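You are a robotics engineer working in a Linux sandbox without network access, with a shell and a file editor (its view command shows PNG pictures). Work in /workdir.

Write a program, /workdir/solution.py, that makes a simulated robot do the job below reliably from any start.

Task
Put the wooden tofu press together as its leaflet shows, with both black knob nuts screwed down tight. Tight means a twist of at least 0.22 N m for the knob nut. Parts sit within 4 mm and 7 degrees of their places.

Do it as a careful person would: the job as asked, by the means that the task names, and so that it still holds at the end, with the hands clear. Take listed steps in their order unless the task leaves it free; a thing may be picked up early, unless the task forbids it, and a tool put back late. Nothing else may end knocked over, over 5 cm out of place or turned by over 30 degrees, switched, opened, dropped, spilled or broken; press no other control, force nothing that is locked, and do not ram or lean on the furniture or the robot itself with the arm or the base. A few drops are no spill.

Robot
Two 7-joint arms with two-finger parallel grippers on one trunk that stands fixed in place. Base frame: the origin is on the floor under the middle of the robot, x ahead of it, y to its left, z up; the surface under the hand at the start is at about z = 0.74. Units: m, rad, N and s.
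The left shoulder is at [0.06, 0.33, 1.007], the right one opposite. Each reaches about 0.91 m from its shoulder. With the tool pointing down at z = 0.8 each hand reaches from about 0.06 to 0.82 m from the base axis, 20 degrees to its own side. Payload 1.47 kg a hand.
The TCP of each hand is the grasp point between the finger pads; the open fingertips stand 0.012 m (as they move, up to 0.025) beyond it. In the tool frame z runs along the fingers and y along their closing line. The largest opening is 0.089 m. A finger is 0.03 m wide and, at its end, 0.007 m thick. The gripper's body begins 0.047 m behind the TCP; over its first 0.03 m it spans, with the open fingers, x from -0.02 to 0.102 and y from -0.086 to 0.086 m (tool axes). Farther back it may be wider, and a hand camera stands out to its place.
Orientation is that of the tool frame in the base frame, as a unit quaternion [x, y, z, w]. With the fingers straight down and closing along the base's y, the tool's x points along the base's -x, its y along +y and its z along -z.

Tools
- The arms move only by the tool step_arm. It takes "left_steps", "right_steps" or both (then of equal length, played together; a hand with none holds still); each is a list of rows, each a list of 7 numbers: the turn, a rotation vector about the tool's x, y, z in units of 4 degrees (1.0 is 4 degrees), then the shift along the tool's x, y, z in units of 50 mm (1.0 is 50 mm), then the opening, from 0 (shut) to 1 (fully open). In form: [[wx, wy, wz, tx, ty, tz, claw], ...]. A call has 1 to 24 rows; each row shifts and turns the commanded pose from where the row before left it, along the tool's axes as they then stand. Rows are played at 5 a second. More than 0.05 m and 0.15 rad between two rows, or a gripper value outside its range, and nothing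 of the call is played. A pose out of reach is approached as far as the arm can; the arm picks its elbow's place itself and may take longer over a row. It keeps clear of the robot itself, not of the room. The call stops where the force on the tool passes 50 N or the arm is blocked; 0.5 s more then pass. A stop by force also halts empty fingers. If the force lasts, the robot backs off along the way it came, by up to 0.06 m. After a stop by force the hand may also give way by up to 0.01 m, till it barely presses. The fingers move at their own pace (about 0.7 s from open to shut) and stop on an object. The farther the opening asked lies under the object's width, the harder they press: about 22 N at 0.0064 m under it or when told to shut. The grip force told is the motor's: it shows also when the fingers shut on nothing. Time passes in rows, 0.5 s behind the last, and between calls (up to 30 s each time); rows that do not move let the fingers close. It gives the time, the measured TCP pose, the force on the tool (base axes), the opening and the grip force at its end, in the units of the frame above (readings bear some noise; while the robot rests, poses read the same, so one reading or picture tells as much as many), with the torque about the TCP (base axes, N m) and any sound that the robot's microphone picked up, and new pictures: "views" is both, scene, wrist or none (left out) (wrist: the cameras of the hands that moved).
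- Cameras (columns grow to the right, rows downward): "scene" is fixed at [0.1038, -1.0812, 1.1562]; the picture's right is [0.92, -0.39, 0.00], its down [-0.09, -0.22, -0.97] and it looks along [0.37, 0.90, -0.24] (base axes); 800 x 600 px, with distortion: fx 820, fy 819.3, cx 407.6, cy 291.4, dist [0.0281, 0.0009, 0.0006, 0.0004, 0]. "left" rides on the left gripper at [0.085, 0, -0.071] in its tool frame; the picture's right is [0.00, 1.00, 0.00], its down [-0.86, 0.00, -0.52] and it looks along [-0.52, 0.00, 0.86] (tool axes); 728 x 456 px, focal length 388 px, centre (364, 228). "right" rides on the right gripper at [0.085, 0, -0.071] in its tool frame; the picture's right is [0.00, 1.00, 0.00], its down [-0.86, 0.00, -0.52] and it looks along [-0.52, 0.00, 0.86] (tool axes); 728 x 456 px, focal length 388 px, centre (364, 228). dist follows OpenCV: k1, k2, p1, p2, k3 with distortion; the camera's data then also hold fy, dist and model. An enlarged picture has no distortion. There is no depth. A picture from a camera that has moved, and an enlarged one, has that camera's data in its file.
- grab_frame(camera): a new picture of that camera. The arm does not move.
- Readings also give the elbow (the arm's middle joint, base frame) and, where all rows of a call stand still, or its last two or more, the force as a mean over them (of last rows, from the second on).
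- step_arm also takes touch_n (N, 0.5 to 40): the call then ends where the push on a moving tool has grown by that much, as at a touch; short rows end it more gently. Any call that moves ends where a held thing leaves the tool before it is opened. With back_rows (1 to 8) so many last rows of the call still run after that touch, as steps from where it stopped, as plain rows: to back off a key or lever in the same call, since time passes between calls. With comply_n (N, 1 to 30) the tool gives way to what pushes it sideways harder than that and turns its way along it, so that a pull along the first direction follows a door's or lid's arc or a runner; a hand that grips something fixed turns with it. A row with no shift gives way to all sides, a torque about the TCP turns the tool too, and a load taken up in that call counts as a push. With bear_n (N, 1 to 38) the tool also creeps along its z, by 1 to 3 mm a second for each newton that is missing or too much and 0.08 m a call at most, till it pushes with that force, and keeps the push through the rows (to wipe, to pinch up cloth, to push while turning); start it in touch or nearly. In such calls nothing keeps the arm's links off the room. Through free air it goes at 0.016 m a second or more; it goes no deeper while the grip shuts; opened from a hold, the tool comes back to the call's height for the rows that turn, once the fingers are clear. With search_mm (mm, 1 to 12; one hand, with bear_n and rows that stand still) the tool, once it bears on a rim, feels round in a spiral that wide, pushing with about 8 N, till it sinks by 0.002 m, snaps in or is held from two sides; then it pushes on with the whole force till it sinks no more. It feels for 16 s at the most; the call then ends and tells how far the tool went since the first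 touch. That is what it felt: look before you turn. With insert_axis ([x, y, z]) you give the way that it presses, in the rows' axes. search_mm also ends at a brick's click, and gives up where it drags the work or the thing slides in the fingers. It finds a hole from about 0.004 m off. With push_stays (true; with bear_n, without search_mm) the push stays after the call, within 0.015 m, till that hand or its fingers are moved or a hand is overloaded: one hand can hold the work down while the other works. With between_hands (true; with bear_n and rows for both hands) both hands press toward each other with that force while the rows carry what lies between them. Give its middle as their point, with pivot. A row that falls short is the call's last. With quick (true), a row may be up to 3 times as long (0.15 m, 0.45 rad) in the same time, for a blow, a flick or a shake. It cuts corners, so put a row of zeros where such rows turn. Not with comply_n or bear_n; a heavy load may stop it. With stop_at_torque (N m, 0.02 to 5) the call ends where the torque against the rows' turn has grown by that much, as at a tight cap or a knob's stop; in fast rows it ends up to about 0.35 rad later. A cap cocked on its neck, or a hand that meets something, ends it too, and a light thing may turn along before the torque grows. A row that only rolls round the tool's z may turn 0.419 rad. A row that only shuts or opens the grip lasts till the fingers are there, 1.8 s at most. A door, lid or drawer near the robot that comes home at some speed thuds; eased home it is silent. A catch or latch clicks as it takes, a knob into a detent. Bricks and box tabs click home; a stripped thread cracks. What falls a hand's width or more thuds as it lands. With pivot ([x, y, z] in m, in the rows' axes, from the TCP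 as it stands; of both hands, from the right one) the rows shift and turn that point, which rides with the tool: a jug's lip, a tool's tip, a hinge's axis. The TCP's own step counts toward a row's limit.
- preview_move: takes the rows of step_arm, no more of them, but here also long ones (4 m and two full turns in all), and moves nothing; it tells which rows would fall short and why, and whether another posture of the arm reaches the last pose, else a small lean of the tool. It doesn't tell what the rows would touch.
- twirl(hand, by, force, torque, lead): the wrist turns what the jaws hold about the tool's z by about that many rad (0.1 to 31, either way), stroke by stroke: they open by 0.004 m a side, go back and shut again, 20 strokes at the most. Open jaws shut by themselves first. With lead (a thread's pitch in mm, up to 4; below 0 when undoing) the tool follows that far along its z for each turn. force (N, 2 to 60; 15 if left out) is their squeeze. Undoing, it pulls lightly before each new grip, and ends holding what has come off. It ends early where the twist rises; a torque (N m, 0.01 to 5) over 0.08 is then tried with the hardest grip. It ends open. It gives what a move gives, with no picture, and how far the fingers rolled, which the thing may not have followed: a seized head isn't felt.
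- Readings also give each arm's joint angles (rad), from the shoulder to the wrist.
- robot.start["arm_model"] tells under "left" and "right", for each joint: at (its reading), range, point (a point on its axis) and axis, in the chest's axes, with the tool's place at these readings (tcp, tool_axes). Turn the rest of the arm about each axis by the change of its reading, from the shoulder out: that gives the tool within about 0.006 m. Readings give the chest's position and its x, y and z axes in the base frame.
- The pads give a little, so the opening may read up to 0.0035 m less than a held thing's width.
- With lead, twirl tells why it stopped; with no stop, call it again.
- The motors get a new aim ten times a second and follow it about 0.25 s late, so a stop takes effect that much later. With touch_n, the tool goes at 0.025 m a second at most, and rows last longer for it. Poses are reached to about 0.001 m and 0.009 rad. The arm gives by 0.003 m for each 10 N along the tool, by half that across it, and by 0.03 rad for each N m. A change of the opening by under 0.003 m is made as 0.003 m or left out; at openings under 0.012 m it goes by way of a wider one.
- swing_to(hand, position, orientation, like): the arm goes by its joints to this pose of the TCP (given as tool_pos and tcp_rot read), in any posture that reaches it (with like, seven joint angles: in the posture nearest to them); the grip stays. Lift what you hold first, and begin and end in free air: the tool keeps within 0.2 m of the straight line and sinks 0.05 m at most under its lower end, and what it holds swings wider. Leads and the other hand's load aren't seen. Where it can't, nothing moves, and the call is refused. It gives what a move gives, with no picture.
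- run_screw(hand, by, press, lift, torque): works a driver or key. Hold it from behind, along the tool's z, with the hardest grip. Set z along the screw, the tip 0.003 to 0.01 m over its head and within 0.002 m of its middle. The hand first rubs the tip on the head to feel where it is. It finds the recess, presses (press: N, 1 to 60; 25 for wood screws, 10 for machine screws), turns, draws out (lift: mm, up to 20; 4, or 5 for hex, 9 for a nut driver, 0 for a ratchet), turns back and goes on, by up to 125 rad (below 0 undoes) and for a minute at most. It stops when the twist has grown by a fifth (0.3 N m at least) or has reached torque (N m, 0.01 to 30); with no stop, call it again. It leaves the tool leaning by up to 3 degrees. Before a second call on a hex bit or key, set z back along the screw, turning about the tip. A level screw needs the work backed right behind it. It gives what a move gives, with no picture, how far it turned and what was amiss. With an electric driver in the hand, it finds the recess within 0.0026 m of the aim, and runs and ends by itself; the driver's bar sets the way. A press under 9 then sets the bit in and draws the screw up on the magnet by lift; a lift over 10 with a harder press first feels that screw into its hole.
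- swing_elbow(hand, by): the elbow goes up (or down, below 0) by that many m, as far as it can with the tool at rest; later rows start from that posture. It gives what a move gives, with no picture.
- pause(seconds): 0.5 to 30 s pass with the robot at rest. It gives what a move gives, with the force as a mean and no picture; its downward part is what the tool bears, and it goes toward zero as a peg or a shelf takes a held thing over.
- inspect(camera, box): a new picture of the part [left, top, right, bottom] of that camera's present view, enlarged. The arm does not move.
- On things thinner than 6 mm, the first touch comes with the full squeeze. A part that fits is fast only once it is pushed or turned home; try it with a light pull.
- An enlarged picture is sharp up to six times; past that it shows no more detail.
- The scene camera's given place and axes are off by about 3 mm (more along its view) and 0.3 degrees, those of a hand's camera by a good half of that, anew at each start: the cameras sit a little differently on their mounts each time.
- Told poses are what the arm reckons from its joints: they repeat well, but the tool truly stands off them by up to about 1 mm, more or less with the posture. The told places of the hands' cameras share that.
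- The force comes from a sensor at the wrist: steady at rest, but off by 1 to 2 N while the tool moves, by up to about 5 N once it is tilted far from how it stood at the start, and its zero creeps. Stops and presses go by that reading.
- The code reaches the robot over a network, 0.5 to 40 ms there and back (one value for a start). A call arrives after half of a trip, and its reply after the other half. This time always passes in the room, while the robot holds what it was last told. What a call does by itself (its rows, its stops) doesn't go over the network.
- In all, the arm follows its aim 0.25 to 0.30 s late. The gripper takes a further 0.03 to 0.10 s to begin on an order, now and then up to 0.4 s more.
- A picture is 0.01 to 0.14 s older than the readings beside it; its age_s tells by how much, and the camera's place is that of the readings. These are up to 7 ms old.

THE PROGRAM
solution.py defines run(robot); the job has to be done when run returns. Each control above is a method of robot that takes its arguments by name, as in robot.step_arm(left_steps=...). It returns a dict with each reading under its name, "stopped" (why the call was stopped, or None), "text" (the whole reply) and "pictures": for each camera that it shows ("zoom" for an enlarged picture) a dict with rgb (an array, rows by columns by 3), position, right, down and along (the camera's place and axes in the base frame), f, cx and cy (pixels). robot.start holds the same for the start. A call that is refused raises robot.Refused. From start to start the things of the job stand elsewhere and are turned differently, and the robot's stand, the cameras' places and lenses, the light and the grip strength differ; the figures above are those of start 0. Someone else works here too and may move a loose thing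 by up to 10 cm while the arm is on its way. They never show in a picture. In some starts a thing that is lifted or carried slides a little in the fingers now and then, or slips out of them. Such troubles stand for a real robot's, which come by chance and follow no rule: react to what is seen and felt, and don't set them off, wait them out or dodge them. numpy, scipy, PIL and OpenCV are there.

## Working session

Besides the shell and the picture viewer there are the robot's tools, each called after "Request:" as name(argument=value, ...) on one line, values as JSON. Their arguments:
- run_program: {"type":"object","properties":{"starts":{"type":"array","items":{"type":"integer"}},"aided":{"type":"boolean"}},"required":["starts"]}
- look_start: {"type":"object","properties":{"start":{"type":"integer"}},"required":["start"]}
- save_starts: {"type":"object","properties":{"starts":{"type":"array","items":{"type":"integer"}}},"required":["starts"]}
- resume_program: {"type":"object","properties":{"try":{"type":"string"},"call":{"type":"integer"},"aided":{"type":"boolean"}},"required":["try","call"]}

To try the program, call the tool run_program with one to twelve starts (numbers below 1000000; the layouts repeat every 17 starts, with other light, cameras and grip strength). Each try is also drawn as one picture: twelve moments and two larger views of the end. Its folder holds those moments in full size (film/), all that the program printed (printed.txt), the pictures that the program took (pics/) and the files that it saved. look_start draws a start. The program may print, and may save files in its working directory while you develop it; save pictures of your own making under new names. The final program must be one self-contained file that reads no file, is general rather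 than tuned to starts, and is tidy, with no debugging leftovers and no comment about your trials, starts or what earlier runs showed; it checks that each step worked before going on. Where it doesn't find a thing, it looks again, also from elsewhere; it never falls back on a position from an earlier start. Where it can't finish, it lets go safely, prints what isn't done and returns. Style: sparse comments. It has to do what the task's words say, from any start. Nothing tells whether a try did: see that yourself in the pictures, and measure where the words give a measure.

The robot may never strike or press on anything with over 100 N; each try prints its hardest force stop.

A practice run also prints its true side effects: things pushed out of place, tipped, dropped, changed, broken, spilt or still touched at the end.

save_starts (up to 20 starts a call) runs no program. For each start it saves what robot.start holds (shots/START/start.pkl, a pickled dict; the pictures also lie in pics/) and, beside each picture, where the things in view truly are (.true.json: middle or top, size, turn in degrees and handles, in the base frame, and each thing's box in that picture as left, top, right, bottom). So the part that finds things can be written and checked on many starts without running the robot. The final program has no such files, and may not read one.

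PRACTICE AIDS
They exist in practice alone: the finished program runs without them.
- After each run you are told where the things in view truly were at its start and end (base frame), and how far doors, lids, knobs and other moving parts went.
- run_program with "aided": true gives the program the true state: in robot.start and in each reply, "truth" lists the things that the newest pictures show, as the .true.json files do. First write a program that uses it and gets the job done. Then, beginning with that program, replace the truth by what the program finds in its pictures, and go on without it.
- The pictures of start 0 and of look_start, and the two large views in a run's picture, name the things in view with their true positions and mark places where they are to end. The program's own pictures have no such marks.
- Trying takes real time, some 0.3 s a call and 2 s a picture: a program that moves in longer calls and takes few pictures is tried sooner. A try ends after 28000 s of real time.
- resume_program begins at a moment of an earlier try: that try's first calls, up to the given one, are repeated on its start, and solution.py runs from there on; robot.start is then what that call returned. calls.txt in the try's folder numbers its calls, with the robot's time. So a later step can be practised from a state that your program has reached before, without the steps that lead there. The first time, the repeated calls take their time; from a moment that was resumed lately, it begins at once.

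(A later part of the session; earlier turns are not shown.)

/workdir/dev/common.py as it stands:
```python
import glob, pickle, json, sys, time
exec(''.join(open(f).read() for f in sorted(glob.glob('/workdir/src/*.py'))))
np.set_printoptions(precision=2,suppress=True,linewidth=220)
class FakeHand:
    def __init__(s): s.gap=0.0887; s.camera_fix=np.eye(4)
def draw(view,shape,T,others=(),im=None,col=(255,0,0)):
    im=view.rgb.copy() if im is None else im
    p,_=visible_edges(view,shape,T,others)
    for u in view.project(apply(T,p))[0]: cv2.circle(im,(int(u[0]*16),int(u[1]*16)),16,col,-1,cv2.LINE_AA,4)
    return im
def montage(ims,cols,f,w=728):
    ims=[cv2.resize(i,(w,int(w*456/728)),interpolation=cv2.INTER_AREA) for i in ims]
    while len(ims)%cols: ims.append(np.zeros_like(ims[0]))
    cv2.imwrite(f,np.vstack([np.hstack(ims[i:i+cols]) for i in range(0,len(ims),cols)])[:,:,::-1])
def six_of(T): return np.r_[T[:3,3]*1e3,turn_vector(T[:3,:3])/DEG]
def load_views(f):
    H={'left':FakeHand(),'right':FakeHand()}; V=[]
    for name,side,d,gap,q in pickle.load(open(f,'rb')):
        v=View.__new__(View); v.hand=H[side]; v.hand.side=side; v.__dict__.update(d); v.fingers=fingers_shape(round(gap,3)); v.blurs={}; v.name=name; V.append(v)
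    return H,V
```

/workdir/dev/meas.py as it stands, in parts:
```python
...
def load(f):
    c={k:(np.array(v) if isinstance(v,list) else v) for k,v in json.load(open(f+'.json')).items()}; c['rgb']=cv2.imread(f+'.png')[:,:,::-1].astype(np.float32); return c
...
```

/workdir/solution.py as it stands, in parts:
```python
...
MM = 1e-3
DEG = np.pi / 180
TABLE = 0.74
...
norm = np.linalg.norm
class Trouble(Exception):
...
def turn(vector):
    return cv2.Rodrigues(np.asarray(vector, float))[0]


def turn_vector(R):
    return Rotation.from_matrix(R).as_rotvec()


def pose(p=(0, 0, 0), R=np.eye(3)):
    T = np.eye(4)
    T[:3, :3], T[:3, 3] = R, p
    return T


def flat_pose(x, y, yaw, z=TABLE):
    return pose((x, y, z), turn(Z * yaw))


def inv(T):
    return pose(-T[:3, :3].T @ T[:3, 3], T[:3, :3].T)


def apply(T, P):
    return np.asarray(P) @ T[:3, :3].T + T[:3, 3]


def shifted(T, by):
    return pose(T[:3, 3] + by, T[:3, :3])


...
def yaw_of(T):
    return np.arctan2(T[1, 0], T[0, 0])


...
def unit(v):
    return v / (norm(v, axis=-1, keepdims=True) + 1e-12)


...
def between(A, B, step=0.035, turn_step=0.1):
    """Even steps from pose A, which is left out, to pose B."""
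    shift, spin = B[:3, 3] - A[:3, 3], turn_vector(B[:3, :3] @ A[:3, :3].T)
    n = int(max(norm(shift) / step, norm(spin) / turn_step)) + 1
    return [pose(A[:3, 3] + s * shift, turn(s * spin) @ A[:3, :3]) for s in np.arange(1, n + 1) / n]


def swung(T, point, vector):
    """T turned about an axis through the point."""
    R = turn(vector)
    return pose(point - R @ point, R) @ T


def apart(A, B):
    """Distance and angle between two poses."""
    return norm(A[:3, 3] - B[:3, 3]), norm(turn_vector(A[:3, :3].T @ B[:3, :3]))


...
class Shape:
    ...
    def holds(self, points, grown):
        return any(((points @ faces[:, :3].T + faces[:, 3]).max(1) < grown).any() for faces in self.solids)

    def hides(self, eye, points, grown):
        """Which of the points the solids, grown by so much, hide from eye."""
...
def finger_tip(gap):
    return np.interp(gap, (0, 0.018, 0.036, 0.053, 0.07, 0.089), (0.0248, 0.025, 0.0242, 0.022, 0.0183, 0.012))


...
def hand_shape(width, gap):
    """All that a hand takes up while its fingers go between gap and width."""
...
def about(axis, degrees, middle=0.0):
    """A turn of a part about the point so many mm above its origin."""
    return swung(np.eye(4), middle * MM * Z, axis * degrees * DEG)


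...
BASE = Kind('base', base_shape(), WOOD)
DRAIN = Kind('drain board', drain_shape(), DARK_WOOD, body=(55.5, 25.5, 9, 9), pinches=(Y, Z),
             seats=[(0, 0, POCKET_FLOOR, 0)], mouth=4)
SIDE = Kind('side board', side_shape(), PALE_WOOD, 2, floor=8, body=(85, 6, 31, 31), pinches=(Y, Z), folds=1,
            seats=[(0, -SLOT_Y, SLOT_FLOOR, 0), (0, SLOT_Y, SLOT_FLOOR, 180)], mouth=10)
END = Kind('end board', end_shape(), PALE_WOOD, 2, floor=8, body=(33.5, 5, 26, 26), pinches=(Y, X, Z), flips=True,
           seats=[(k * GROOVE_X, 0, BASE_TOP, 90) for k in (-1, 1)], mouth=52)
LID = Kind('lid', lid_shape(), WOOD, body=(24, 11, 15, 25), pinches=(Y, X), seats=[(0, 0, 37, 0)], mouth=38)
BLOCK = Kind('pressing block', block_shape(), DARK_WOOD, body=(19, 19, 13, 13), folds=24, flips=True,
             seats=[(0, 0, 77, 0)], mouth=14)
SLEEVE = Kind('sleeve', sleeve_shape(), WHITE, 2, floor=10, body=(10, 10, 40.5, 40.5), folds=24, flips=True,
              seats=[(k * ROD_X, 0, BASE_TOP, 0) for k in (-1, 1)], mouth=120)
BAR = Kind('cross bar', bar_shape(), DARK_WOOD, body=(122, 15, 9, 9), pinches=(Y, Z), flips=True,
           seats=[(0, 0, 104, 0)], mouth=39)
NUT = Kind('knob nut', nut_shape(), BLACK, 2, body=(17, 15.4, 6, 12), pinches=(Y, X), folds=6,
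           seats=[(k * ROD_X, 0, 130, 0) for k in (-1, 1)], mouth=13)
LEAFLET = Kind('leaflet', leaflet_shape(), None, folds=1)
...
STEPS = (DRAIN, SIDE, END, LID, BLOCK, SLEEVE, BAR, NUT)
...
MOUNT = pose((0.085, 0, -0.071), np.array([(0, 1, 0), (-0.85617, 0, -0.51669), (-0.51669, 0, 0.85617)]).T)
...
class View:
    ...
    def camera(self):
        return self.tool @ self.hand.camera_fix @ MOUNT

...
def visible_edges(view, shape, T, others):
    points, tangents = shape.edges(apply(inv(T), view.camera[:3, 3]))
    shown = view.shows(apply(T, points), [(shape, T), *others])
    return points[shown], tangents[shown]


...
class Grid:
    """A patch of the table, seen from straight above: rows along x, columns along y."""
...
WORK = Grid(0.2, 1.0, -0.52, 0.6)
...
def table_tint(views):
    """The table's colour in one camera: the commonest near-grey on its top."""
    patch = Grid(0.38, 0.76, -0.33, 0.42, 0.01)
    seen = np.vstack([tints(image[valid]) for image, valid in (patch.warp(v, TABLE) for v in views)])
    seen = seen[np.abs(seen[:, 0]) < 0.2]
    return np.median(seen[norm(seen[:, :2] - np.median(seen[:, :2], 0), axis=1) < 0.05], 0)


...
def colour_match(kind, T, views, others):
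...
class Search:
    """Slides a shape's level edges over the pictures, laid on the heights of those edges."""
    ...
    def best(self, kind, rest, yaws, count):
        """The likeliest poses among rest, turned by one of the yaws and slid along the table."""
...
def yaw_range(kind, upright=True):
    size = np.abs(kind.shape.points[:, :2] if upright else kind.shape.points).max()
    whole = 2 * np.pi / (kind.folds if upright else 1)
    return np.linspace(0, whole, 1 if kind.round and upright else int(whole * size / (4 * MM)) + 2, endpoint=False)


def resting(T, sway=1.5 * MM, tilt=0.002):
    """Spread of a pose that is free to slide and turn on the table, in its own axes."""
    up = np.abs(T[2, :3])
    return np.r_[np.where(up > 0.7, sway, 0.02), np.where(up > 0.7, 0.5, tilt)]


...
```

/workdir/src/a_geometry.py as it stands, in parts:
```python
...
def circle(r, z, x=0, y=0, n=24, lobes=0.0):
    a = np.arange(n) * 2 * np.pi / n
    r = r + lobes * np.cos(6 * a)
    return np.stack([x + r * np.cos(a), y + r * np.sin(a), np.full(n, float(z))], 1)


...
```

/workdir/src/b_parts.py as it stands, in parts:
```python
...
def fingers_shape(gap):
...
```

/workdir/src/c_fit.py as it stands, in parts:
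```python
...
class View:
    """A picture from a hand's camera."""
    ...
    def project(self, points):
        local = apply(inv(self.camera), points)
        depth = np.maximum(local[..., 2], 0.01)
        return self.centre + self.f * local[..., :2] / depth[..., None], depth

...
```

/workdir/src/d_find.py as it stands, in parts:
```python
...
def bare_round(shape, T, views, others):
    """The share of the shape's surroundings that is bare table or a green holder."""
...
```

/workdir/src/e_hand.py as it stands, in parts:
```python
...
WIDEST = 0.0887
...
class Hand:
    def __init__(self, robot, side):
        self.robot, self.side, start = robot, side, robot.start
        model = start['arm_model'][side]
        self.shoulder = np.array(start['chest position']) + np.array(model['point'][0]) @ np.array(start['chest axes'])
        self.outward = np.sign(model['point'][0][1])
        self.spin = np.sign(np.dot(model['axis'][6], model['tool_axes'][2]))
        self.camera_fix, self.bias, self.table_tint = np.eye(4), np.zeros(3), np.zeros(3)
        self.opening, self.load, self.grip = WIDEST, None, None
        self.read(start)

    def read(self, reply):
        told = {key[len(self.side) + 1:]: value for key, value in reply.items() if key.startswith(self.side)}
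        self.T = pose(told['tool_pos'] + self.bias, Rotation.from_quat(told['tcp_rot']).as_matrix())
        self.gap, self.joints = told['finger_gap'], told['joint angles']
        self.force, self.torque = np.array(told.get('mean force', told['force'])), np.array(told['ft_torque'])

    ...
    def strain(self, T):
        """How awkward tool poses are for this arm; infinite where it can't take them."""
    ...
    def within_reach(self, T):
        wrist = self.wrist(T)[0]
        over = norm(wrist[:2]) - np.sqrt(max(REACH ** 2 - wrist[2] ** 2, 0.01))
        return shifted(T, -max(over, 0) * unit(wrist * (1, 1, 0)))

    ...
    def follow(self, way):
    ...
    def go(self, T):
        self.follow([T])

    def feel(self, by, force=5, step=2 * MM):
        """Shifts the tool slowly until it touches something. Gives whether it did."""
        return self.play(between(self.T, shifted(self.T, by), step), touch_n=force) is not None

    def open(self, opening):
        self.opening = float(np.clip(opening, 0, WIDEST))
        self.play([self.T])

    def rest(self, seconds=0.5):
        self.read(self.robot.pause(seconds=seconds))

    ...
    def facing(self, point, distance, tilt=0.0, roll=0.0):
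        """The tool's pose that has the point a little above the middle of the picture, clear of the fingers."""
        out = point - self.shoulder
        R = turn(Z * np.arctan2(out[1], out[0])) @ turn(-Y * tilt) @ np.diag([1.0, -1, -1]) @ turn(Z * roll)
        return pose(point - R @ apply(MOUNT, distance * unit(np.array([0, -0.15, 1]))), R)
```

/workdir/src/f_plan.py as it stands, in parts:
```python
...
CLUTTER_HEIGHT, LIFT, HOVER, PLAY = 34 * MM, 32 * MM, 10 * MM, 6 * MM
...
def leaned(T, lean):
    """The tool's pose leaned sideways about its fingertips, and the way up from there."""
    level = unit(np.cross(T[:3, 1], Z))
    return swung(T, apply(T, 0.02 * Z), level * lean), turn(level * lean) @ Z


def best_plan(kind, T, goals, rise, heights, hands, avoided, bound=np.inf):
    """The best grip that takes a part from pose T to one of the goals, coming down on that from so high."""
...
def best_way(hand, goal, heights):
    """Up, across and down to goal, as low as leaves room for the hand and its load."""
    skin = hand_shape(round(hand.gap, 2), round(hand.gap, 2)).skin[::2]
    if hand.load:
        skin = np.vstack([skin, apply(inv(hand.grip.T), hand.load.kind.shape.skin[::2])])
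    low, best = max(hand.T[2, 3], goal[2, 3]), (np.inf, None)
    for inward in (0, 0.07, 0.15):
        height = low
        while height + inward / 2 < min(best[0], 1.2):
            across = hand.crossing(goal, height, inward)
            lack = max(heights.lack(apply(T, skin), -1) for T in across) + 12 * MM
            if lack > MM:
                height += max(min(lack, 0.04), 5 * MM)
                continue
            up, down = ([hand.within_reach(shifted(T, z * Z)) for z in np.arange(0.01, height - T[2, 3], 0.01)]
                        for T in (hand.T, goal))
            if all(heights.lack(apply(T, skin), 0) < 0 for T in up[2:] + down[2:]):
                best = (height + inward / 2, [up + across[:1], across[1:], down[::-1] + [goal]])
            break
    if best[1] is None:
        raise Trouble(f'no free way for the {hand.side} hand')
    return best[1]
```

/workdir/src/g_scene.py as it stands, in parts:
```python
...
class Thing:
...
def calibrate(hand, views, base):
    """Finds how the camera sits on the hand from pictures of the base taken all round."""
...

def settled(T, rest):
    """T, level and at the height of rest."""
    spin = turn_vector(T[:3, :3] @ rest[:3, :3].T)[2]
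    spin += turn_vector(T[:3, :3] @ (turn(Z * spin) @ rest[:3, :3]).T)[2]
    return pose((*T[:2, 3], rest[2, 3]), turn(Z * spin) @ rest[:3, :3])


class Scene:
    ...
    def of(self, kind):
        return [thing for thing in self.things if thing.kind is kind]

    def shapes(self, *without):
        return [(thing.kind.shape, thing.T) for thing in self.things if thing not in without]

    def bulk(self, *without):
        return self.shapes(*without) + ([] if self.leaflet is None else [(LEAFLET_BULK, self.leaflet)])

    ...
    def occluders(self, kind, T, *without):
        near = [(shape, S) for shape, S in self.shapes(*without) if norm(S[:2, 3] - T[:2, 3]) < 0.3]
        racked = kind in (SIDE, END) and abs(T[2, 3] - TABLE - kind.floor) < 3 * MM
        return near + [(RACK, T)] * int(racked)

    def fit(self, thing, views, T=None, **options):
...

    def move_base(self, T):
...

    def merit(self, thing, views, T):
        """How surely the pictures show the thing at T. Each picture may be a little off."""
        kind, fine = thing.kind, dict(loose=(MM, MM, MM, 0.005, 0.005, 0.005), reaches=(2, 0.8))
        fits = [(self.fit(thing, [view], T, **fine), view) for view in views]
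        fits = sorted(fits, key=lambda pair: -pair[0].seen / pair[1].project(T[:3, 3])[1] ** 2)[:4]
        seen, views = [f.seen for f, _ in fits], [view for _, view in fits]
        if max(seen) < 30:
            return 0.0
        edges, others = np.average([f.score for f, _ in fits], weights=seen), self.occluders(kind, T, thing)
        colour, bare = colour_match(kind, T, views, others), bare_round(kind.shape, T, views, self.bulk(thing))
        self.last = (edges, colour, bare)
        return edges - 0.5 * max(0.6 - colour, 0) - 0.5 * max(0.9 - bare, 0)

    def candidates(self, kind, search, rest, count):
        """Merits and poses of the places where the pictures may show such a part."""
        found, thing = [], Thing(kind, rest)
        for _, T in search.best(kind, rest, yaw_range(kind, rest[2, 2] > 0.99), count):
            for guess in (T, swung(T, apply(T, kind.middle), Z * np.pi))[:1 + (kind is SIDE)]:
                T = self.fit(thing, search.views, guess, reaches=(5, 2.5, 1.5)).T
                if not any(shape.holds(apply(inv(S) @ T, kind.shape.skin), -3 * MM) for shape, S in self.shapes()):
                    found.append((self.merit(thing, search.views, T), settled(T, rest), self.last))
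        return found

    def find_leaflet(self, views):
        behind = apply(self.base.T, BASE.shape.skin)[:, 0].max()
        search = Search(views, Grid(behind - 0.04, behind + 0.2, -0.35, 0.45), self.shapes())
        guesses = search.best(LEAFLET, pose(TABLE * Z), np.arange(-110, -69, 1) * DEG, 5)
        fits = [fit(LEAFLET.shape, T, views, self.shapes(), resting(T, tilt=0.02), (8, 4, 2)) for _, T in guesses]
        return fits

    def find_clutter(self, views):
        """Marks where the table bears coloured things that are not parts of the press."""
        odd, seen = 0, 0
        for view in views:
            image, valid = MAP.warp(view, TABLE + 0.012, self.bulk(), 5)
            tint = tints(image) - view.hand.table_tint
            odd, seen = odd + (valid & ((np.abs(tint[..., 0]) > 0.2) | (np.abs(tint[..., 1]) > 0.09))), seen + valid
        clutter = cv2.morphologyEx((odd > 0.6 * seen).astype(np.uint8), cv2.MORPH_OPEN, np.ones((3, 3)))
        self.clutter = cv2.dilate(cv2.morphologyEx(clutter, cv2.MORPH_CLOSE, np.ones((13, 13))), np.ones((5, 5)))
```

View /workdir/dev/m.png

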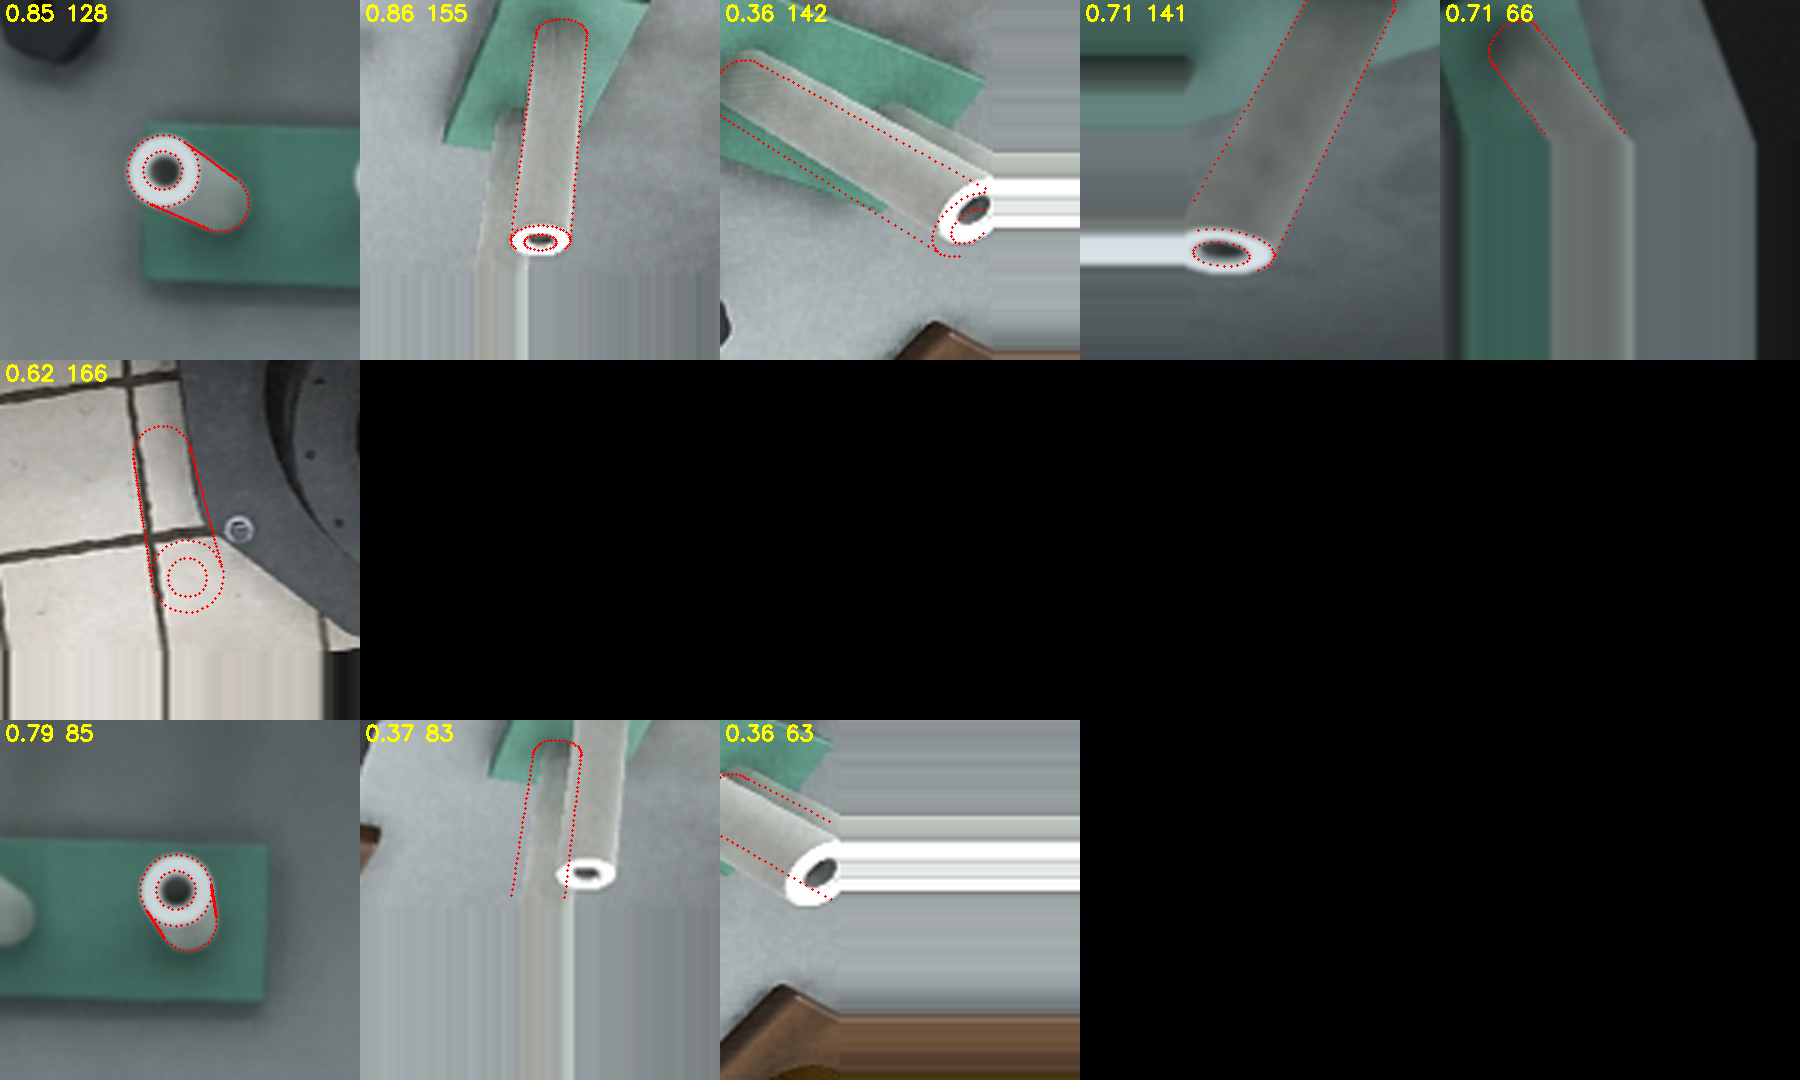

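```bash
cd /workdir && python3 - <<'EOF'
p='/workdir/src/g_scene.py'; s=open(p).read()
a=s.index('    def merit'); b=s.index('    def find_clutter')
s=s[:a]+'''    def merit(self, thing, views, T):
        """How surely the pictures show the thing at T; None if they don't show that place."""
        kind, others, rated = thing.kind, self.occluders(thing.kind, T, thing), []
        for view in views:
            way = view.camera[:3, 3] - apply(T, kind.middle)
            seen = len(visible_edges(view, kind.shape, T, others)[0])
            rated.append((seen * (seen > 30) * unit(way)[2] ** 4 / norm(way) ** 3, view))
        rated = [pair for pair in sorted(rated, key=lambda pair: -pair[0])[:3] if pair[0] > 0]
        if not rated:
            return None
        weights, views = zip(*rated)
        fits = [self.fit(thing, [view], T, loose=[1.5 * MM] * 3 + [0.006] * 3, reaches=(3, 1.5, 0.7)) for view in views]
        merit = np.average([f.score for f in fits], weights=weights)
        merit -= 0.5 * max(0.5 - colour_match(kind, T, views, others), 0)
        return merit - 0.5 * max(0.8 - bare_round(kind.shape, T, views, self.bulk(thing)), 0)

    def collides(self, thing, T):
        skin = thing.kind.shape.skin
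        return any(shape.holds(apply(inv(S) @ T, skin), -3 * MM) for shape, S in self.shapes(thing))

    def refined(self, thing, views, T):
        """Merit and pose of the thing near T."""
        kind, found = thing.kind, []
        for guess in (T, swung(T, apply(T, kind.middle), Z * np.pi))[:1 + (kind is SIDE)]:
            fitted = self.fit(thing, views, guess, reaches=(5, 2.5, 1.2)).T
            found.append((self.merit(thing, views, fitted) or 0.0, settled(kind, fitted, guess)))
        return max(found, key=lambda pair: pair[0])

    def candidates(self, kind, views, rests):
        """Merits and poses of the places where the pictures may show such a part, the best first."""
        search, thing = Search(views, WORK, self.bulk()), Thing(kind, None)
        found = [self.refined(thing, views, T) for rest in rests
                 for _, T in search.best(kind, rest, yaw_range(kind, rest[2, 2] > 0.99), kind.count + 3)]
        return sorted((pair for pair in found if not self.collides(thing, pair[1])), key=lambda pair: -pair[0])

    def find_leaflet(self, views):
        behind = apply(self.base.T, BASE.shape.skin)[:, 0].max()
        search = Search(views, Grid(behind - 0.04, behind + 0.2, -0.35, 0.45), self.shapes())
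        guesses = search.best(LEAFLET, pose(TABLE * Z), np.arange(-110, -69) * DEG, 5)
        fits = [fit(LEAFLET.shape, T, views, self.shapes(), resting(T, tilt=0.02), (8, 4, 2)) for _, T in guesses]
        T = max(fits, key=lambda f: f.score).T
        self.leaflet = flat_pose(*T[:2, 3], yaw_of(T))

'''+s[b:]
s=s.replace('''def settled(T, rest):
    """T, level and at the height of rest."""
    spin = turn_vector(T[:3, :3] @ rest[:3, :3].T)[2]
    spin += turn_vector(T[:3, :3] @ (turn(Z * spin) @ rest[:3, :3]).T)[2]
    return pose((*T[:2, 3], rest[2, 3]), turn(Z * spin) @ rest[:3, :3])
''','''def spin_of(R):
    """The turn about z that comes nearest to R."""
    return np.arctan2(R[1, 0] - R[0, 1], R[0, 0] + R[1, 1])


def settled(kind, T, rest):
    """The pose rest, slid and turned along the table to where T is."""
    spin = 0 if kind.round and abs(rest[2, 2]) > 0.9 else spin_of(T[:3, :3] @ rest[:3, :3].T)
    middle = apply(rest, kind.middle)
    return shifted(swung(rest, middle, Z * spin), (apply(T, kind.middle) - middle) * (1, 1, 0))
''')
open(p,'w').write(s)
p='/workdir/src/f_plan.py'; s=open(p).read()
s=s.replace("skin = hand_shape(round(hand.gap, 2), round(hand.gap, 2)).skin[::2]","gaps = [round(gap, 2) for gap in (hand.gap, hand.gap if hand.load else hand.opening)]\n    skin = hand_shape(min(gaps), max(gaps)).skin[::2]")
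open(p,'w').write(s)
p='/workdir/src/e_hand.py'; s=open(p).read()
s=s.replace("self.opening, self.load, self.grip = WIDEST, None, None","self.opening, self.load, self.grip, self.parked = WIDEST, None, None, True")
open(p,'w').write(s)
EOF
cat > src/h_job.py <<'EOF'

# ---------------------------------------------------------------- the job

SURE, LIKELY = 0.74, 0.58
FINDING_ORDER = (BAR, DRAIN, SIDE, END, LID, SLEEVE, BLOCK, NUT)


class Job:
    def __init__(self, robot):
        self.hands = [Hand(robot, side) for side in ('left', 'right')]
        self.scene, self.avoided = Scene(), []

    # moving about and looking

    def travel(self, hand, goal):
        for other in self.hands:
            if other is not hand and not other.parked:
                self.park(other)
        hand.parked = False
        for leg in best_way(hand, goal, self.scene.heights(hand.load)):
            hand.follow(leg)

    def park(self, hand):
        hand.parked = True
        self.travel(hand, hand.facing(np.array([0.34, 0.54 * hand.outward, TABLE]), 0.46))
        hand.parked = True

    def look_at(self, point, earlier=()):
        """A close picture of the point, from another side than the earlier pictures."""
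        heights, options = self.scene.heights(), []
        for hand, distance, tilt, roll in itertools.product(self.hands, (0.24, 0.3), (0, 15, 30, 45), (0, -1, 1, -2, 2)):
            T = hand.facing(point, distance, tilt * DEG, roll)
            eye = apply(T, MOUNT[:3, 3])
            hidden = any(shape.hides(apply(inv(S), eye), apply(inv(S), [point + 0.03 * unit(eye - point)]), 0)[0]
                         for shape, S in self.scene.shapes())
            cost = (0.3 * hand.strain(T) + 3 * heights.cost(apply(T, hand_shape(WIDEST, WIDEST).skin)) + 10 * distance
                    + 8 * (1 - unit(eye - point)[2]) + 0.5 * hand.parked + 3 * hidden
                    + sum(3 * np.exp(-np.square(norm(eye - view.camera[:3, 3]) / 0.08)) for view in earlier))
            options.append((cost, hand, T))
        cost, hand, T = min(options, key=lambda option: option[0])
        if cost == np.inf:
            raise Trouble('no place to look from')
        hand.opening = WIDEST
        self.travel(hand, T)
        return hand.look()

    def overview(self, places=((0.52, 0.24), (0.78, 0.24))):
        views = []
        for hand in self.hands:
            hand.opening = WIDEST
            for x, y in places:
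                self.travel(hand, hand.facing(np.array([x, 0.03 + y * hand.outward, TABLE]), 0.42, 31 * DEG))
                views.append(hand.look())
        return views

    def survey(self):
        scene = self.scene
        for hand in self.hands:
            hand.go(shifted(hand.T, max(1.06 - hand.T[2, 3], 0) * Z))
        views = self.overview()
        for hand in self.hands:
            hand.table_tint = table_tint([view for view in views if view.hand is hand])
        scene.things = []
        scene.base = Thing(BASE, scene.candidates(BASE, views, [pose(TABLE * Z)])[0][1])
        scene.things.append(scene.base)
        for hand in self.hands[::-1]:
            for roll in (-135, -45, 45, 135):
                poses = [hand.facing(apply(scene.base.T, 0.02 * Z), 0.31, tilt * DEG, roll * DEG)
                         for tilt in range(0, 45, 5)]
                self.travel(hand, min(poses, key=hand.strain))
                views.append(hand.look())
            scene.base.T = calibrate(hand, views[-4:], scene.base.T)
        scene.find_leaflet(views)
        self.find_missing(views)
        scene.find_clutter(views)

    def find_missing(self, views):
        scene = self.scene
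        for kind in FINDING_ORDER:
            if len(scene.of(kind)) == kind.count:
                continue
            for merit, T in scene.candidates(kind, views, [pose((TABLE + kind.floor) * Z)])[:kind.count + 3]:
                thing = Thing(kind, T)
                if len(scene.of(kind)) == kind.count or scene.collides(thing, T):
                    continue
                if 0.35 < merit < SURE:
                    views.append(self.look_at(thing.middle))
                    merit, thing.T = scene.refined(thing, views[-1:], T)
                if merit > LIKELY:
                    scene.things.append(thing)

    # taking and placing

    def take(self, thing, plan):
        scene, hand, grip = self.scene, plan.hand, plan.grip
        grasp, up = leaned(plan.start @ grip.T, plan.lean)
        hand.opening = grip.gap
        self.travel(hand, hand.within_reach(shifted(grasp, 2 * LIFT * up)))
        merit, thing.T = scene.refined(thing, [hand.look()], plan.start)
        if merit < LIKELY or np.greater(apart(thing.T, plan.start), (8 * MM, 8 * DEG)).any():
            raise Trouble(f'the {thing.kind.name} is not where it was seen')
        grasp, up = leaned(thing.T @ grip.T, plan.lean)
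        hand.go(shifted(grasp, LIFT * up))
        if hand.feel(grasp[:3, 3] - hand.T[:3, 3], step=3 * MM) and apart(hand.T, grasp)[0] > 3 * MM:
            raise Trouble(f'the fingers met something above the {thing.kind.name}')
        hand.open(grip.width - 14 * MM)
        if not -4 * MM < hand.gap - grip.width < 2.5 * MM:
            hand.open(grip.gap)
            raise Trouble(f'the fingers did not close on the {thing.kind.name}')
        hand.load, hand.grip, thing.seat = thing, grip, None
        hand.play(between(hand.T, shifted(hand.T, LIFT * up), 8 * MM))

    def held_pose(self, hand, view):
        """Where the load is in the picture. It can only have slid and turned between the pads."""
        shape, expected = hand.load.kind.shape, view.tool @ inv(hand.grip.T)
        across = np.abs(hand.grip.T[:3, 1]) > 0.7
        found = fit(shape, expected, [view], loose=np.r_[np.where(across, MM, 2 * MM), np.where(across, 0.01, 0.004)],
                    reaches=(3, 1.5, 0.7, 0.4))
        hand.grip = hand.grip._replace(T=inv(found.T) @ view.tool)
        return found

    def aim(self, hand, place):
        """Brings the load just over its place on the base. Gives how far down it has to go from there."""
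        scene, thing = self.scene, hand.load
        kind = thing.kind
        for _ in range(4):
            view = hand.look()
            held = self.held_pose(hand, view)
            thing.T = held.T
            base = scene.fit(scene.base, [view], loose=(0.01, 0.01, 0.003, 0.004, 0.004, 0.1), reaches=(5, 2.5, 1.2, 0.6))
            if base.score < LIKELY:
                raise Trouble('the base is not where it was seen')
            scene.move_base(base.T)
            goal = base.T @ place
            if kind is BLOCK:
                lid = scene.of(LID)[0]
                T = base.T @ inv(scene.base.T) @ lid.T
                peg = scene.fit(lid, [view], T, loose=(2 * MM, 2 * MM, MM, 0.005, 0.005, 0.02), reaches=(2.5, 1.2, 0.6))
                goal = shifted(goal, apply(peg.T, 0.05 * Z) - apply(T, 0.05 * Z))
            if kind.folds > 2:
                goal = swung(goal, goal[:3, 3], Z * spin_of(held.T[:3, :3] @ goal[:3, :3].T))
            goal = shifted(goal, (kind.mouth + HOVER) * base.T[:3, 2])
            miss = apply(goal, kind.shape.skin) - apply(held.T, kind.shape.skin)
            self.note('aim', hand, view, held, base, goal)
            hand.go(goal @ inv(held.T) @ hand.T)
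            if norm(miss[:, :2], axis=1).max() < 0.6 * MM:
                break
        return kind.mouth + HOVER

    def release(self, hand):
        thing, hand.load = hand.load, None
        thing.T = hand.T @ inv(hand.grip.T)
        hand.open(hand.grip.gap)
        hand.play(between(hand.T, hand.within_reach(shifted(hand.T, LIFT * Z)), 8 * MM))

    def insert(self, hand, place):
        """Lowers the load into its place on the base and lets go."""
        scene, thing = self.scene, hand.load
        self.travel(hand, shifted(scene.base.T @ place @ hand.grip.T, (thing.kind.mouth + HOVER) * Z))
        for attempt in range(6):
            depth = self.aim(hand, place)
            start = hand.T
            hand.feel(-(depth + 4 * MM) * Z, force=6)
            left = depth - (start[2, 3] - hand.T[2, 3])
            self.note('down', left, hand.force)
            if left < 2.5 * MM:
                self.release(hand)
                thing.T = scene.base.T @ place
                return
            hand.go(shifted(hand.T, (start[2, 3] - hand.T[2, 3]) * Z))
        raise Trouble(f'the {thing.kind.name} does not go in')

    def install(self, kind):
        scene = self.scene
        free = [k for k in range(kind.count) if k not in [thing.seat for thing in scene.of(kind)]]
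        loose = [thing for thing in scene.of(kind) if thing.seat is None]
        twins = [about(Z, angle) for angle in range(0, 360, 15)] if kind is NUT else kind.twins
        plans = {(thing, k): best_plan(kind, thing.T, [scene.base.T @ kind.seats[k] @ twin for twin in twins],
                                       kind.mouth + HOVER, scene.heights(thing), self.hands, self.avoided)
                 for thing in loose for k in free}
        costs = {pair: plan.cost if plan else 30 for pair, plan in plans.items()}
        thing, k = min(costs, key=lambda pair: (sum(cost for (t, k), cost in costs.items()
                                                    if (t is pair[0]) == (k == pair[1])), costs[pair]))
        plan = plans[thing, k]
        self.note('plan', thing, k, plan)
        place = inv(scene.base.T) @ plan.goal
        self.take(thing, plan)
        self.insert(plan.hand, place)
        thing.seat = k
        self.note('seated', thing, plan.hand)

    def note(self, *args):
        pass


def run(robot):
    job = Job(robot)
    job.survey()
    for kind in STEPS:
        for _ in range(kind.count):
            job.install(kind)
    for hand in job.hands:
        job.park(hand)
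EOF
cat > dev/hooks.py <<'EOF'


# dev hooks
import pickle, traceback
np.set_printoptions(precision=2,suppress=True,linewidth=200)
LOG=[]; VIEWS=[]; NOW=[0]
def six_of(T): return np.r_[T[:3,3]*1e3,turn_vector(T[:3,:3])/DEG]
_look=Hand.look
def look(self):
    v=_look(self); v.n=len(VIEWS); VIEWS.append(dict(side=self.side,rgb=v.rgb,f=v.f,centre=v.centre,tool=v.tool,gap=self.gap,fix=self.camera_fix,tint=self.table_tint,things=[(t.kind.name,t.T,t.seat) for t in JOB.scene.things],load=self.load and (self.load.kind.name,self.grip.T))); return v
Hand.look=look
_play=Hand.play
def play(self,poses,**o):
    r=_play(self,poses,**o)
    if r and 'as much as was asked' not in r: print('   STOP',self.side,r[:200],self.joints)
    return r
Hand.play=play
_ref=Scene.refined
def refined(self,thing,views,T):
    r=_ref(self,thing,views,T)
    if len(views)==1: print(f'   refined v{views[0].n}',thing.kind.name,round(r[0],2),six_of(inv(T)@r[1])[[0,1,5]])
    return r
Scene.refined=refined
def note(self,what,*a):
    if what=='aim':
        hand,view,held,base,goal=a; print(f'   aim v{view.n} held {held.score:.2f}/{held.seen} base {base.score:.2f}/{base.seen} inhand',six_of(inv(view.tool)@held.T@self.nominal),'move',six_of(inv(view.tool)@goal@inv(held.T)@view.tool))
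    elif what=='plan':
        thing,k,p=a
        if p: self.nominal=p.grip.T
        print('PLAN',thing.kind.name,thing.middle*1e3,k,p and (p.hand.side,round(p.cost,1),'tilt',round(np.arccos(-(p.start@p.grip.T)[2,2])/DEG),'lean',round(p.lean/DEG),'tip',apply(p.grip.T,finger_tip(p.grip.width)*Z)*1e3))
    elif what=='seated': a[1].look()
    else: print('  ',what,*[np.round(x,4).tolist() if isinstance(x,(float,np.ndarray)) else x for x in a])
Job.note=note
_init=Job.__init__
def init(self,robot):
    global JOB
    JOB=self; _init(self,robot)
Job.__init__=init
_run=run
def run(robot):
    try: _run(robot)
    except Exception: print(traceback.format_exc()[-900:])
    for v in VIEWS: v['rgb']=cv2.imencode('.png',v['rgb'])[1]
    pickle.dump(VIEWS,open('views.pkl','wb'))
EOF
cat > dev/build.sh <<'EOF'
#!/bin/bash
cd /workdir; if [ "$1" = final ]; then cat src/*.py | grep -v 'self.note(' > solution.py; else cat src/*.py dev/hooks.py "$@" > solution.py; fi; python3 -m py_compile solution.py && wc -l solution.py
EOF
chmod +x dev/build.sh; dev/build.sh; df -h /workdir | tail -1; du -sh runs
```

```text
1322 solution.py
/dev/vda        252G  1.7G   80G   3% /
223M	runs
```

Request:
run_program(starts=[0])

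```text
start 0: the program ran to its end; ended at 289 s after 199 calls; force stops 0; side effects: tp end0 is still touched; picture: runs/009_start0/film.png
truly, at the start (base frame, m): tofu press base middle [0.653, 0.032, 0.811], turned -106.0 degrees; ribbed drain board middle [0.516, 0.245, 0.749], turned 66.0 degrees; grooved side board middle [0.676, 0.3, 0.779], turned -70.0 degrees; end board middle [0.647, 0.237, 0.774], turned -70.0 degrees; grooved side board middle [0.721, 0.316, 0.779], turned -70.0 degrees; end board middle [0.614, 0.331, 0.774], turned -70.0 degrees; pressing lid middle [0.472, -0.18, 0.767], turned -95.0 degrees; round pressing block middle [0.476, -0.294, 0.753], turned 168.0 degrees; stop sleeve middle [0.618, -0.157, 0.79], turned 101.0 degrees; stop sleeve middle [0.629, -0.22, 0.79], turned 101.0 degrees; cross bar middle [0.498, 0.018, 0.749], turned -90.0 degrees; knob nut middle [0.701, -0.196, 0.749], turned 103.0 degrees; knob nut middle [0.541, -0.197, 0.749], turned -5.0 degrees; baked mooncake middle [0.527, -0.395, 0.761], turned -100.0 degrees; green peg stand middle [0.623, -0.188, 0.755], turned -79.0 degrees; cooling board middle [0.572, -0.395, 0.745], turned -90.0 degrees
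truly, at the end (base frame, m): tofu press base middle [0.653, 0.032, 0.811], turned -106.0 degrees; ribbed drain board middle [0.653, 0.031, 0.768], turned 74.0 degrees; grooved side board middle [0.618, 0.042, 0.785], turned 74.0 degrees; end board middle [0.633, -0.031, 0.85], turned -16.0 degrees; grooved side board middle [0.688, 0.021, 0.785], turned -106.0 degrees; end board middle [0.614, 0.331, 0.774], turned -70.0 degrees; pressing lid middle [0.472, -0.18, 0.767], turned -95.0 degrees; round pressing block middle [0.476, -0.294, 0.753], turned 168.0 degrees; stop sleeve middle [0.618, -0.157, 0.79], turned 101.0 degrees; stop sleeve middle [0.629, -0.22, 0.79], turned 101.0 degrees; cross bar middle [0.498, 0.018, 0.749], turned -90.0 degrees; knob nut middle [0.701, -0.196, 0.749], turned 103.0 degrees; knob nut middle [0.541, -0.197, 0.749], turned -5.0 degrees; green peg stand middle [0.623, -0.188, 0.755], turned -79.0 degrees; tofu press leaflet middle [0.896, -0.05, 0.873], turned -91.0 degrees; red gift box left front ear middle [0.452, -0.557, 0.741], turned to -0.0 degrees (shut 90.0, open 0.0)
truly, parts that move: red gift box left front ear turns from 90 (shut) to 0 (open) degrees: -0 at the start, -0 to -0 on the way, -0 at the end; red gift box front wall turns from 90 (shut) to 0 (open) degrees: 0 at the start, 0 to 0 on the way, 0 at the end; red gift box left outer wall turns from 90 (shut) to 0 (open) degrees: -0 at the start, -0 to -0 on the way, -0 at the end
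left', np.float64(1.3), 'tilt', 10, 'lean', 0, 'tip', array([-14.,   0.,  38.]))
   refined v21 side board 0.92 [ 0.89 -0.11  0.04]
   aim v22 held 0.99/57 base 0.91/101 inhand [-0.58 -0.17 -0.05 -0.01  0.05  0.05] move [ 0.46 -0.28  0.76 -0.03 -0.01 -0.15]
   aim v23 held 0.99/57 base 0.92/106 inhand [-0.65 -0.17  0.13 -0.03  0.05  0.07] move [-0.51  0.5  -0.71 -0.07  0.02 -0.21]
   aim v24 held 0.99/57 base 0.91/101 inhand [-0.66 -0.21  0.26 -0.01  0.03  0.1 ] move [ 0.03 -0.28 -0.3   0.45 -0.4  -0.12]
   aim v25 held 0.98/57 base 0.92/103 inhand [-0.69 -0.16  0.2  -0.05  0.03  0.06] move [ 0.32  0.3  -0.03 -0.17 -0.02  0.34]
   down 0.0006 [-0.5, 0.4, 0.6]
PLAN end board [647.46 236.56 774.  ] 0 ('left', np.float64(4.1), 'tilt', 25, 'lean', 0, 'tip', array([ 0.,  0., 13.]))
   refined v27 end board 0.95 [0.92 0.35 0.33]
   aim v28 held 0.96/65 base 0.88/421 inhand [ 1.89 -0.07 -1.19 -0.01 -0.23  0.01] move [-1.33  0.56  1.27  0.1   0.18  0.17]
   aim v29 held 0.98/67 base 0.89/424 inhand [ 2.03 -0.12 -1.26 -0.01 -0.31  0.02] move [-0.54 -0.36 -0.51  0.13  0.36  0.17]
   aim v30 held 0.95/68 base 0.90/368 inhand [ 2.35 -0.12 -1.42 -0.02 -0.28  0.03] move [-0.26 -0.29  0.95 -0.26 -0.35  0.  ]
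   down 0.054 [-0.6, 0.4, 0.2]
   aim v31 held 0.94/67 base 0.88/425 inhand [ 2.46 -0.11 -1.75 -0.02 -0.27  0.04] move [-0.52  0.37  1.38  0.38  0.34 -0.3 ]
   down 0.055 [-0.7, 0.1, 0.2]
   aim v32 held 0.96/67 base 0.91/423 inhand [ 1.8  -0.12 -1.62 -0.03 -0.41  0.05] move [ 0.04 -0.07 -0.63 -0.2  -0.04 -0.05]
   down 0.0535 [-0.4, 0.4, -0.1]
   aim v33 held 0.97/65 base 0.90/364 inhand [ 2.05 -0.12 -1.9  -0.03 -0.43  0.05] move [-0.25  0.07  0.89  0.18 -0.04  0.15]
   down 0.0539 [-0.5, 0.2, 0.4]
   aim v34 held 0.95/67 base 0.90/418 inhand [ 2.17 -0.12 -2.26 -0.03 -0.33  0.06] move [ 0.07 -0.07  0.6  -0.25 -0.14 -0.1 ]
   down 0.0538 [-0.4, 0.7, -0.1]
   aim v35 held 0.95/68 base 0.90/369 inhand [ 2.2  -0.1  -2.6  -0.02 -0.12  0.04] move [ 0.1   0.46  0.56  0.2  -0.4   0.18]
   down 0.0529 [-0.4, 0.1, 0.0]
Traceback (most recent call last):
  File "solution.py", line 1319, in run
    try: _run(robot)
         ~~~~^^^^^^^
  File "solution.py", line 1276, in run
    job.install(kind)
    ~~~~~~~~~~~^^^^^^
  File "solution.py", line 1263, in install
    self.insert(plan.hand, place)
    ~~~~~~~~~~~^^^^^^^^^^^^^^^^^^
  File "solution.py", line 1246, in insert
    raise Trouble(f'the {thing.kind.name} does not go in')
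<run_path>.Trouble: the end board does not go in
```

```bash
cd /workdir && head -24 runs/009_start0/printed.txt | cut -c1-200; cat >> dev/common.py <<'EOF'
KINDS={k.name:k for k in (BASE,)+STEPS}
def load_run(d):
    V=[]
    for n,e in enumerate(pickle.load(open(f'/workdir/runs/{d}/views.pkl','rb'))):
        v=View.__new__(View); v.hand=FakeHand(); v.hand.side=e['side']; v.hand.camera_fix=e['fix']; v.hand.table_tint=e['tint']; v.__dict__.update(e); v.rgb=cv2.imdecode(e['rgb'],1); v.fingers=fingers_shape(round(e['gap'],3)); v.blurs={}; v.n=n; V.append(v)
    return V
def scene_of(v):
    sc=Scene()
    for name,T,seat in v.things:
        t=Thing(KINDS[name],T); t.seat=seat; sc.things.append(t)
    if sc.things: sc.base=sc.of(BASE)[0]
    return sc
def overlay(v,scale=1,items=None):
    im=cv2.resize(v.rgb,None,fx=scale,fy=scale,interpolation=cv2.INTER_CUBIC)
    items=items if items is not None else [(KINDS[n].shape,T) for n,T,_ in v.things]
    for i,(sh,T) in enumerate(items):
        p,_=visible_edges(v,sh,T,[o for j,o in enumerate(items) if j!=i])
        for u in (v.project(apply(T,p))[0]+.5)*scale-.5: cv2.circle(im,(int(u[0]*16),int(u[1]*16)),16,[(255,0,0),(0,255,0),(0,128,255),(255,0,255)][i%4],-1,cv2.LINE_AA,4)
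    cv2.putText(im,f'v{v.n} {v.hand.side}',(5,20),0,.7,(255,255,0),2)
    return im
EOF
cat > dev/show.py <<'EOF'
exec(open('/workdir/dev/common.py').read())
V=load_run(sys.argv[1]); ims=[overlay(V[int(n.rstrip('r'))],items=[] if n.endswith('r') else None) for n in sys.argv[2:]]
montage(ims,2 if len(ims)<=4 else 3,'/workdir/dev/m.png',728 if len(ims)<=4 else 600)
EOF
python3 dev/show.py 009_start0 22 26 30 35
```

```text
PLAN drain board [515.5  245.82 749.  ] 0 ('left', np.float64(2.9), 'tilt', 0, 'lean', 0, 'tip', array([22.,  0., 11.]))
   refined v12 drain board 0.98 [-0.   -0.04  0.11]
   aim v13 held 0.94/343 base 0.96/192 inhand [ 0.36 -0.13  0.45  0.05  0.07 -0.06] move [-0.18  0.14 -0.28 -0.13 -0.    0.05]
   down -0.0011 [-1.5, 0.8, 3.2]
PLAN side board [675.77 299.65 779.  ] 1 ('left', np.float64(0.7), 'tilt', 10, 'lean', 0, 'tip', array([-14.,   0.,  38.]))
   refined v15 side board 0.96 [0.34 0.27 0.28]
   aim v16 held 0.99/57 base 0.93/231 inhand [-0.35 -0.1   1.27  0.01 -0.1   0.02] move [ 0.87  0.1  -1.75 -0.12  0.09  0.41]
   aim v17 held 0.99/57 base 0.93/230 inhand [-0.3  -0.14  1.55 -0.01 -0.16  0.08] move [ 0.39  0.16 -0.27 -0.02  0.17 -0.15]
   aim v18 held 0.99/57 base 0.93/231 inhand [-0.3  -0.18  1.64 -0.03 -0.17  0.1 ] move [-0.7  -0.01  0.09 -0.02  0.13 -0.18]
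   aim v19 held 0.99/57 base 0.93/230 inhand [-0.47 -0.26  1.8  -0.05 -0.16  0.16] move [ 0.59  0.35 -0.48  0.06 -0.39 -0.17]
   down -0.0005 [-0.7, 0.2, 0.5]
PLAN side board [721.06 315.24 779.  ] 0 ('left', np.float64(1.3), 'tilt', 10, 'lean', 0, 'tip', array([-14.,   0.,  38.]))
   refined v21 side board 0.92 [ 0.89 -0.11  0.04]
   aim v22 held 0.99/57 base 0.91/101 inhand [-0.58 -0.17 -0.05 -0.01  0.05  0.05] move [ 0.46 -0.28  0.76 -0.03 -0.01 -0.15]
   aim v23 held 0.99/57 base 0.92/106 inhand [-0.65 -0.17  0.13 -0.03  0.05  0.07] move [-0.51  0.5  -0.71 -0.07  0.02 -0.21]
   aim v24 held 0.99/57 base 0.91/101 inhand [-0.66 -0.21  0.26 -0.01  0.03  0.1 ] move [ 0.03 -0.28 -0.3   0.45 -0.4  -0.12]
   aim v25 held 0.98/57 base 0.92/103 inhand [-0.69 -0.16  0.2  -0.05  0.03  0.06] move [ 0.32  0.3  -0.03 -0.17 -0.02  0.34]
   down 0.0006 [-0.5, 0.4, 0.6]
PLAN end board [647.46 236.56 774.  ] 0 ('left', np.float64(4.1), 'tilt', 25, 'lean', 0, 'tip', array([ 0.,  0., 13.]))
   refined v27 end board 0.95 [0.92 0.35 0.33]
   aim v28 held 0.96/65 base 0.88/421 inhand [ 1.89 -0.07 -1.19 -0.01 -0.23  0.01] move [-1.33  0.56  1.27  0.1   0.18  0.17]
   aim v29 held 0.98/67 base 0.89/424 inhand [ 2.03 -0.12 -1.26 -0.01 -0.31  0.02] move [-0.54 -0.36 -0.51  0.13  0.36  0.17]
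   aim v30 held 0.95/68 base 0.90/368 inhand [ 2.35 -0.12 -1.42 -0.02 -0.28  0.03] move [-0.26 -0.29  0.95 -0.26 -0.35  0.  ]
   down 0.054 [-0.6, 0.4, 0.2]
```

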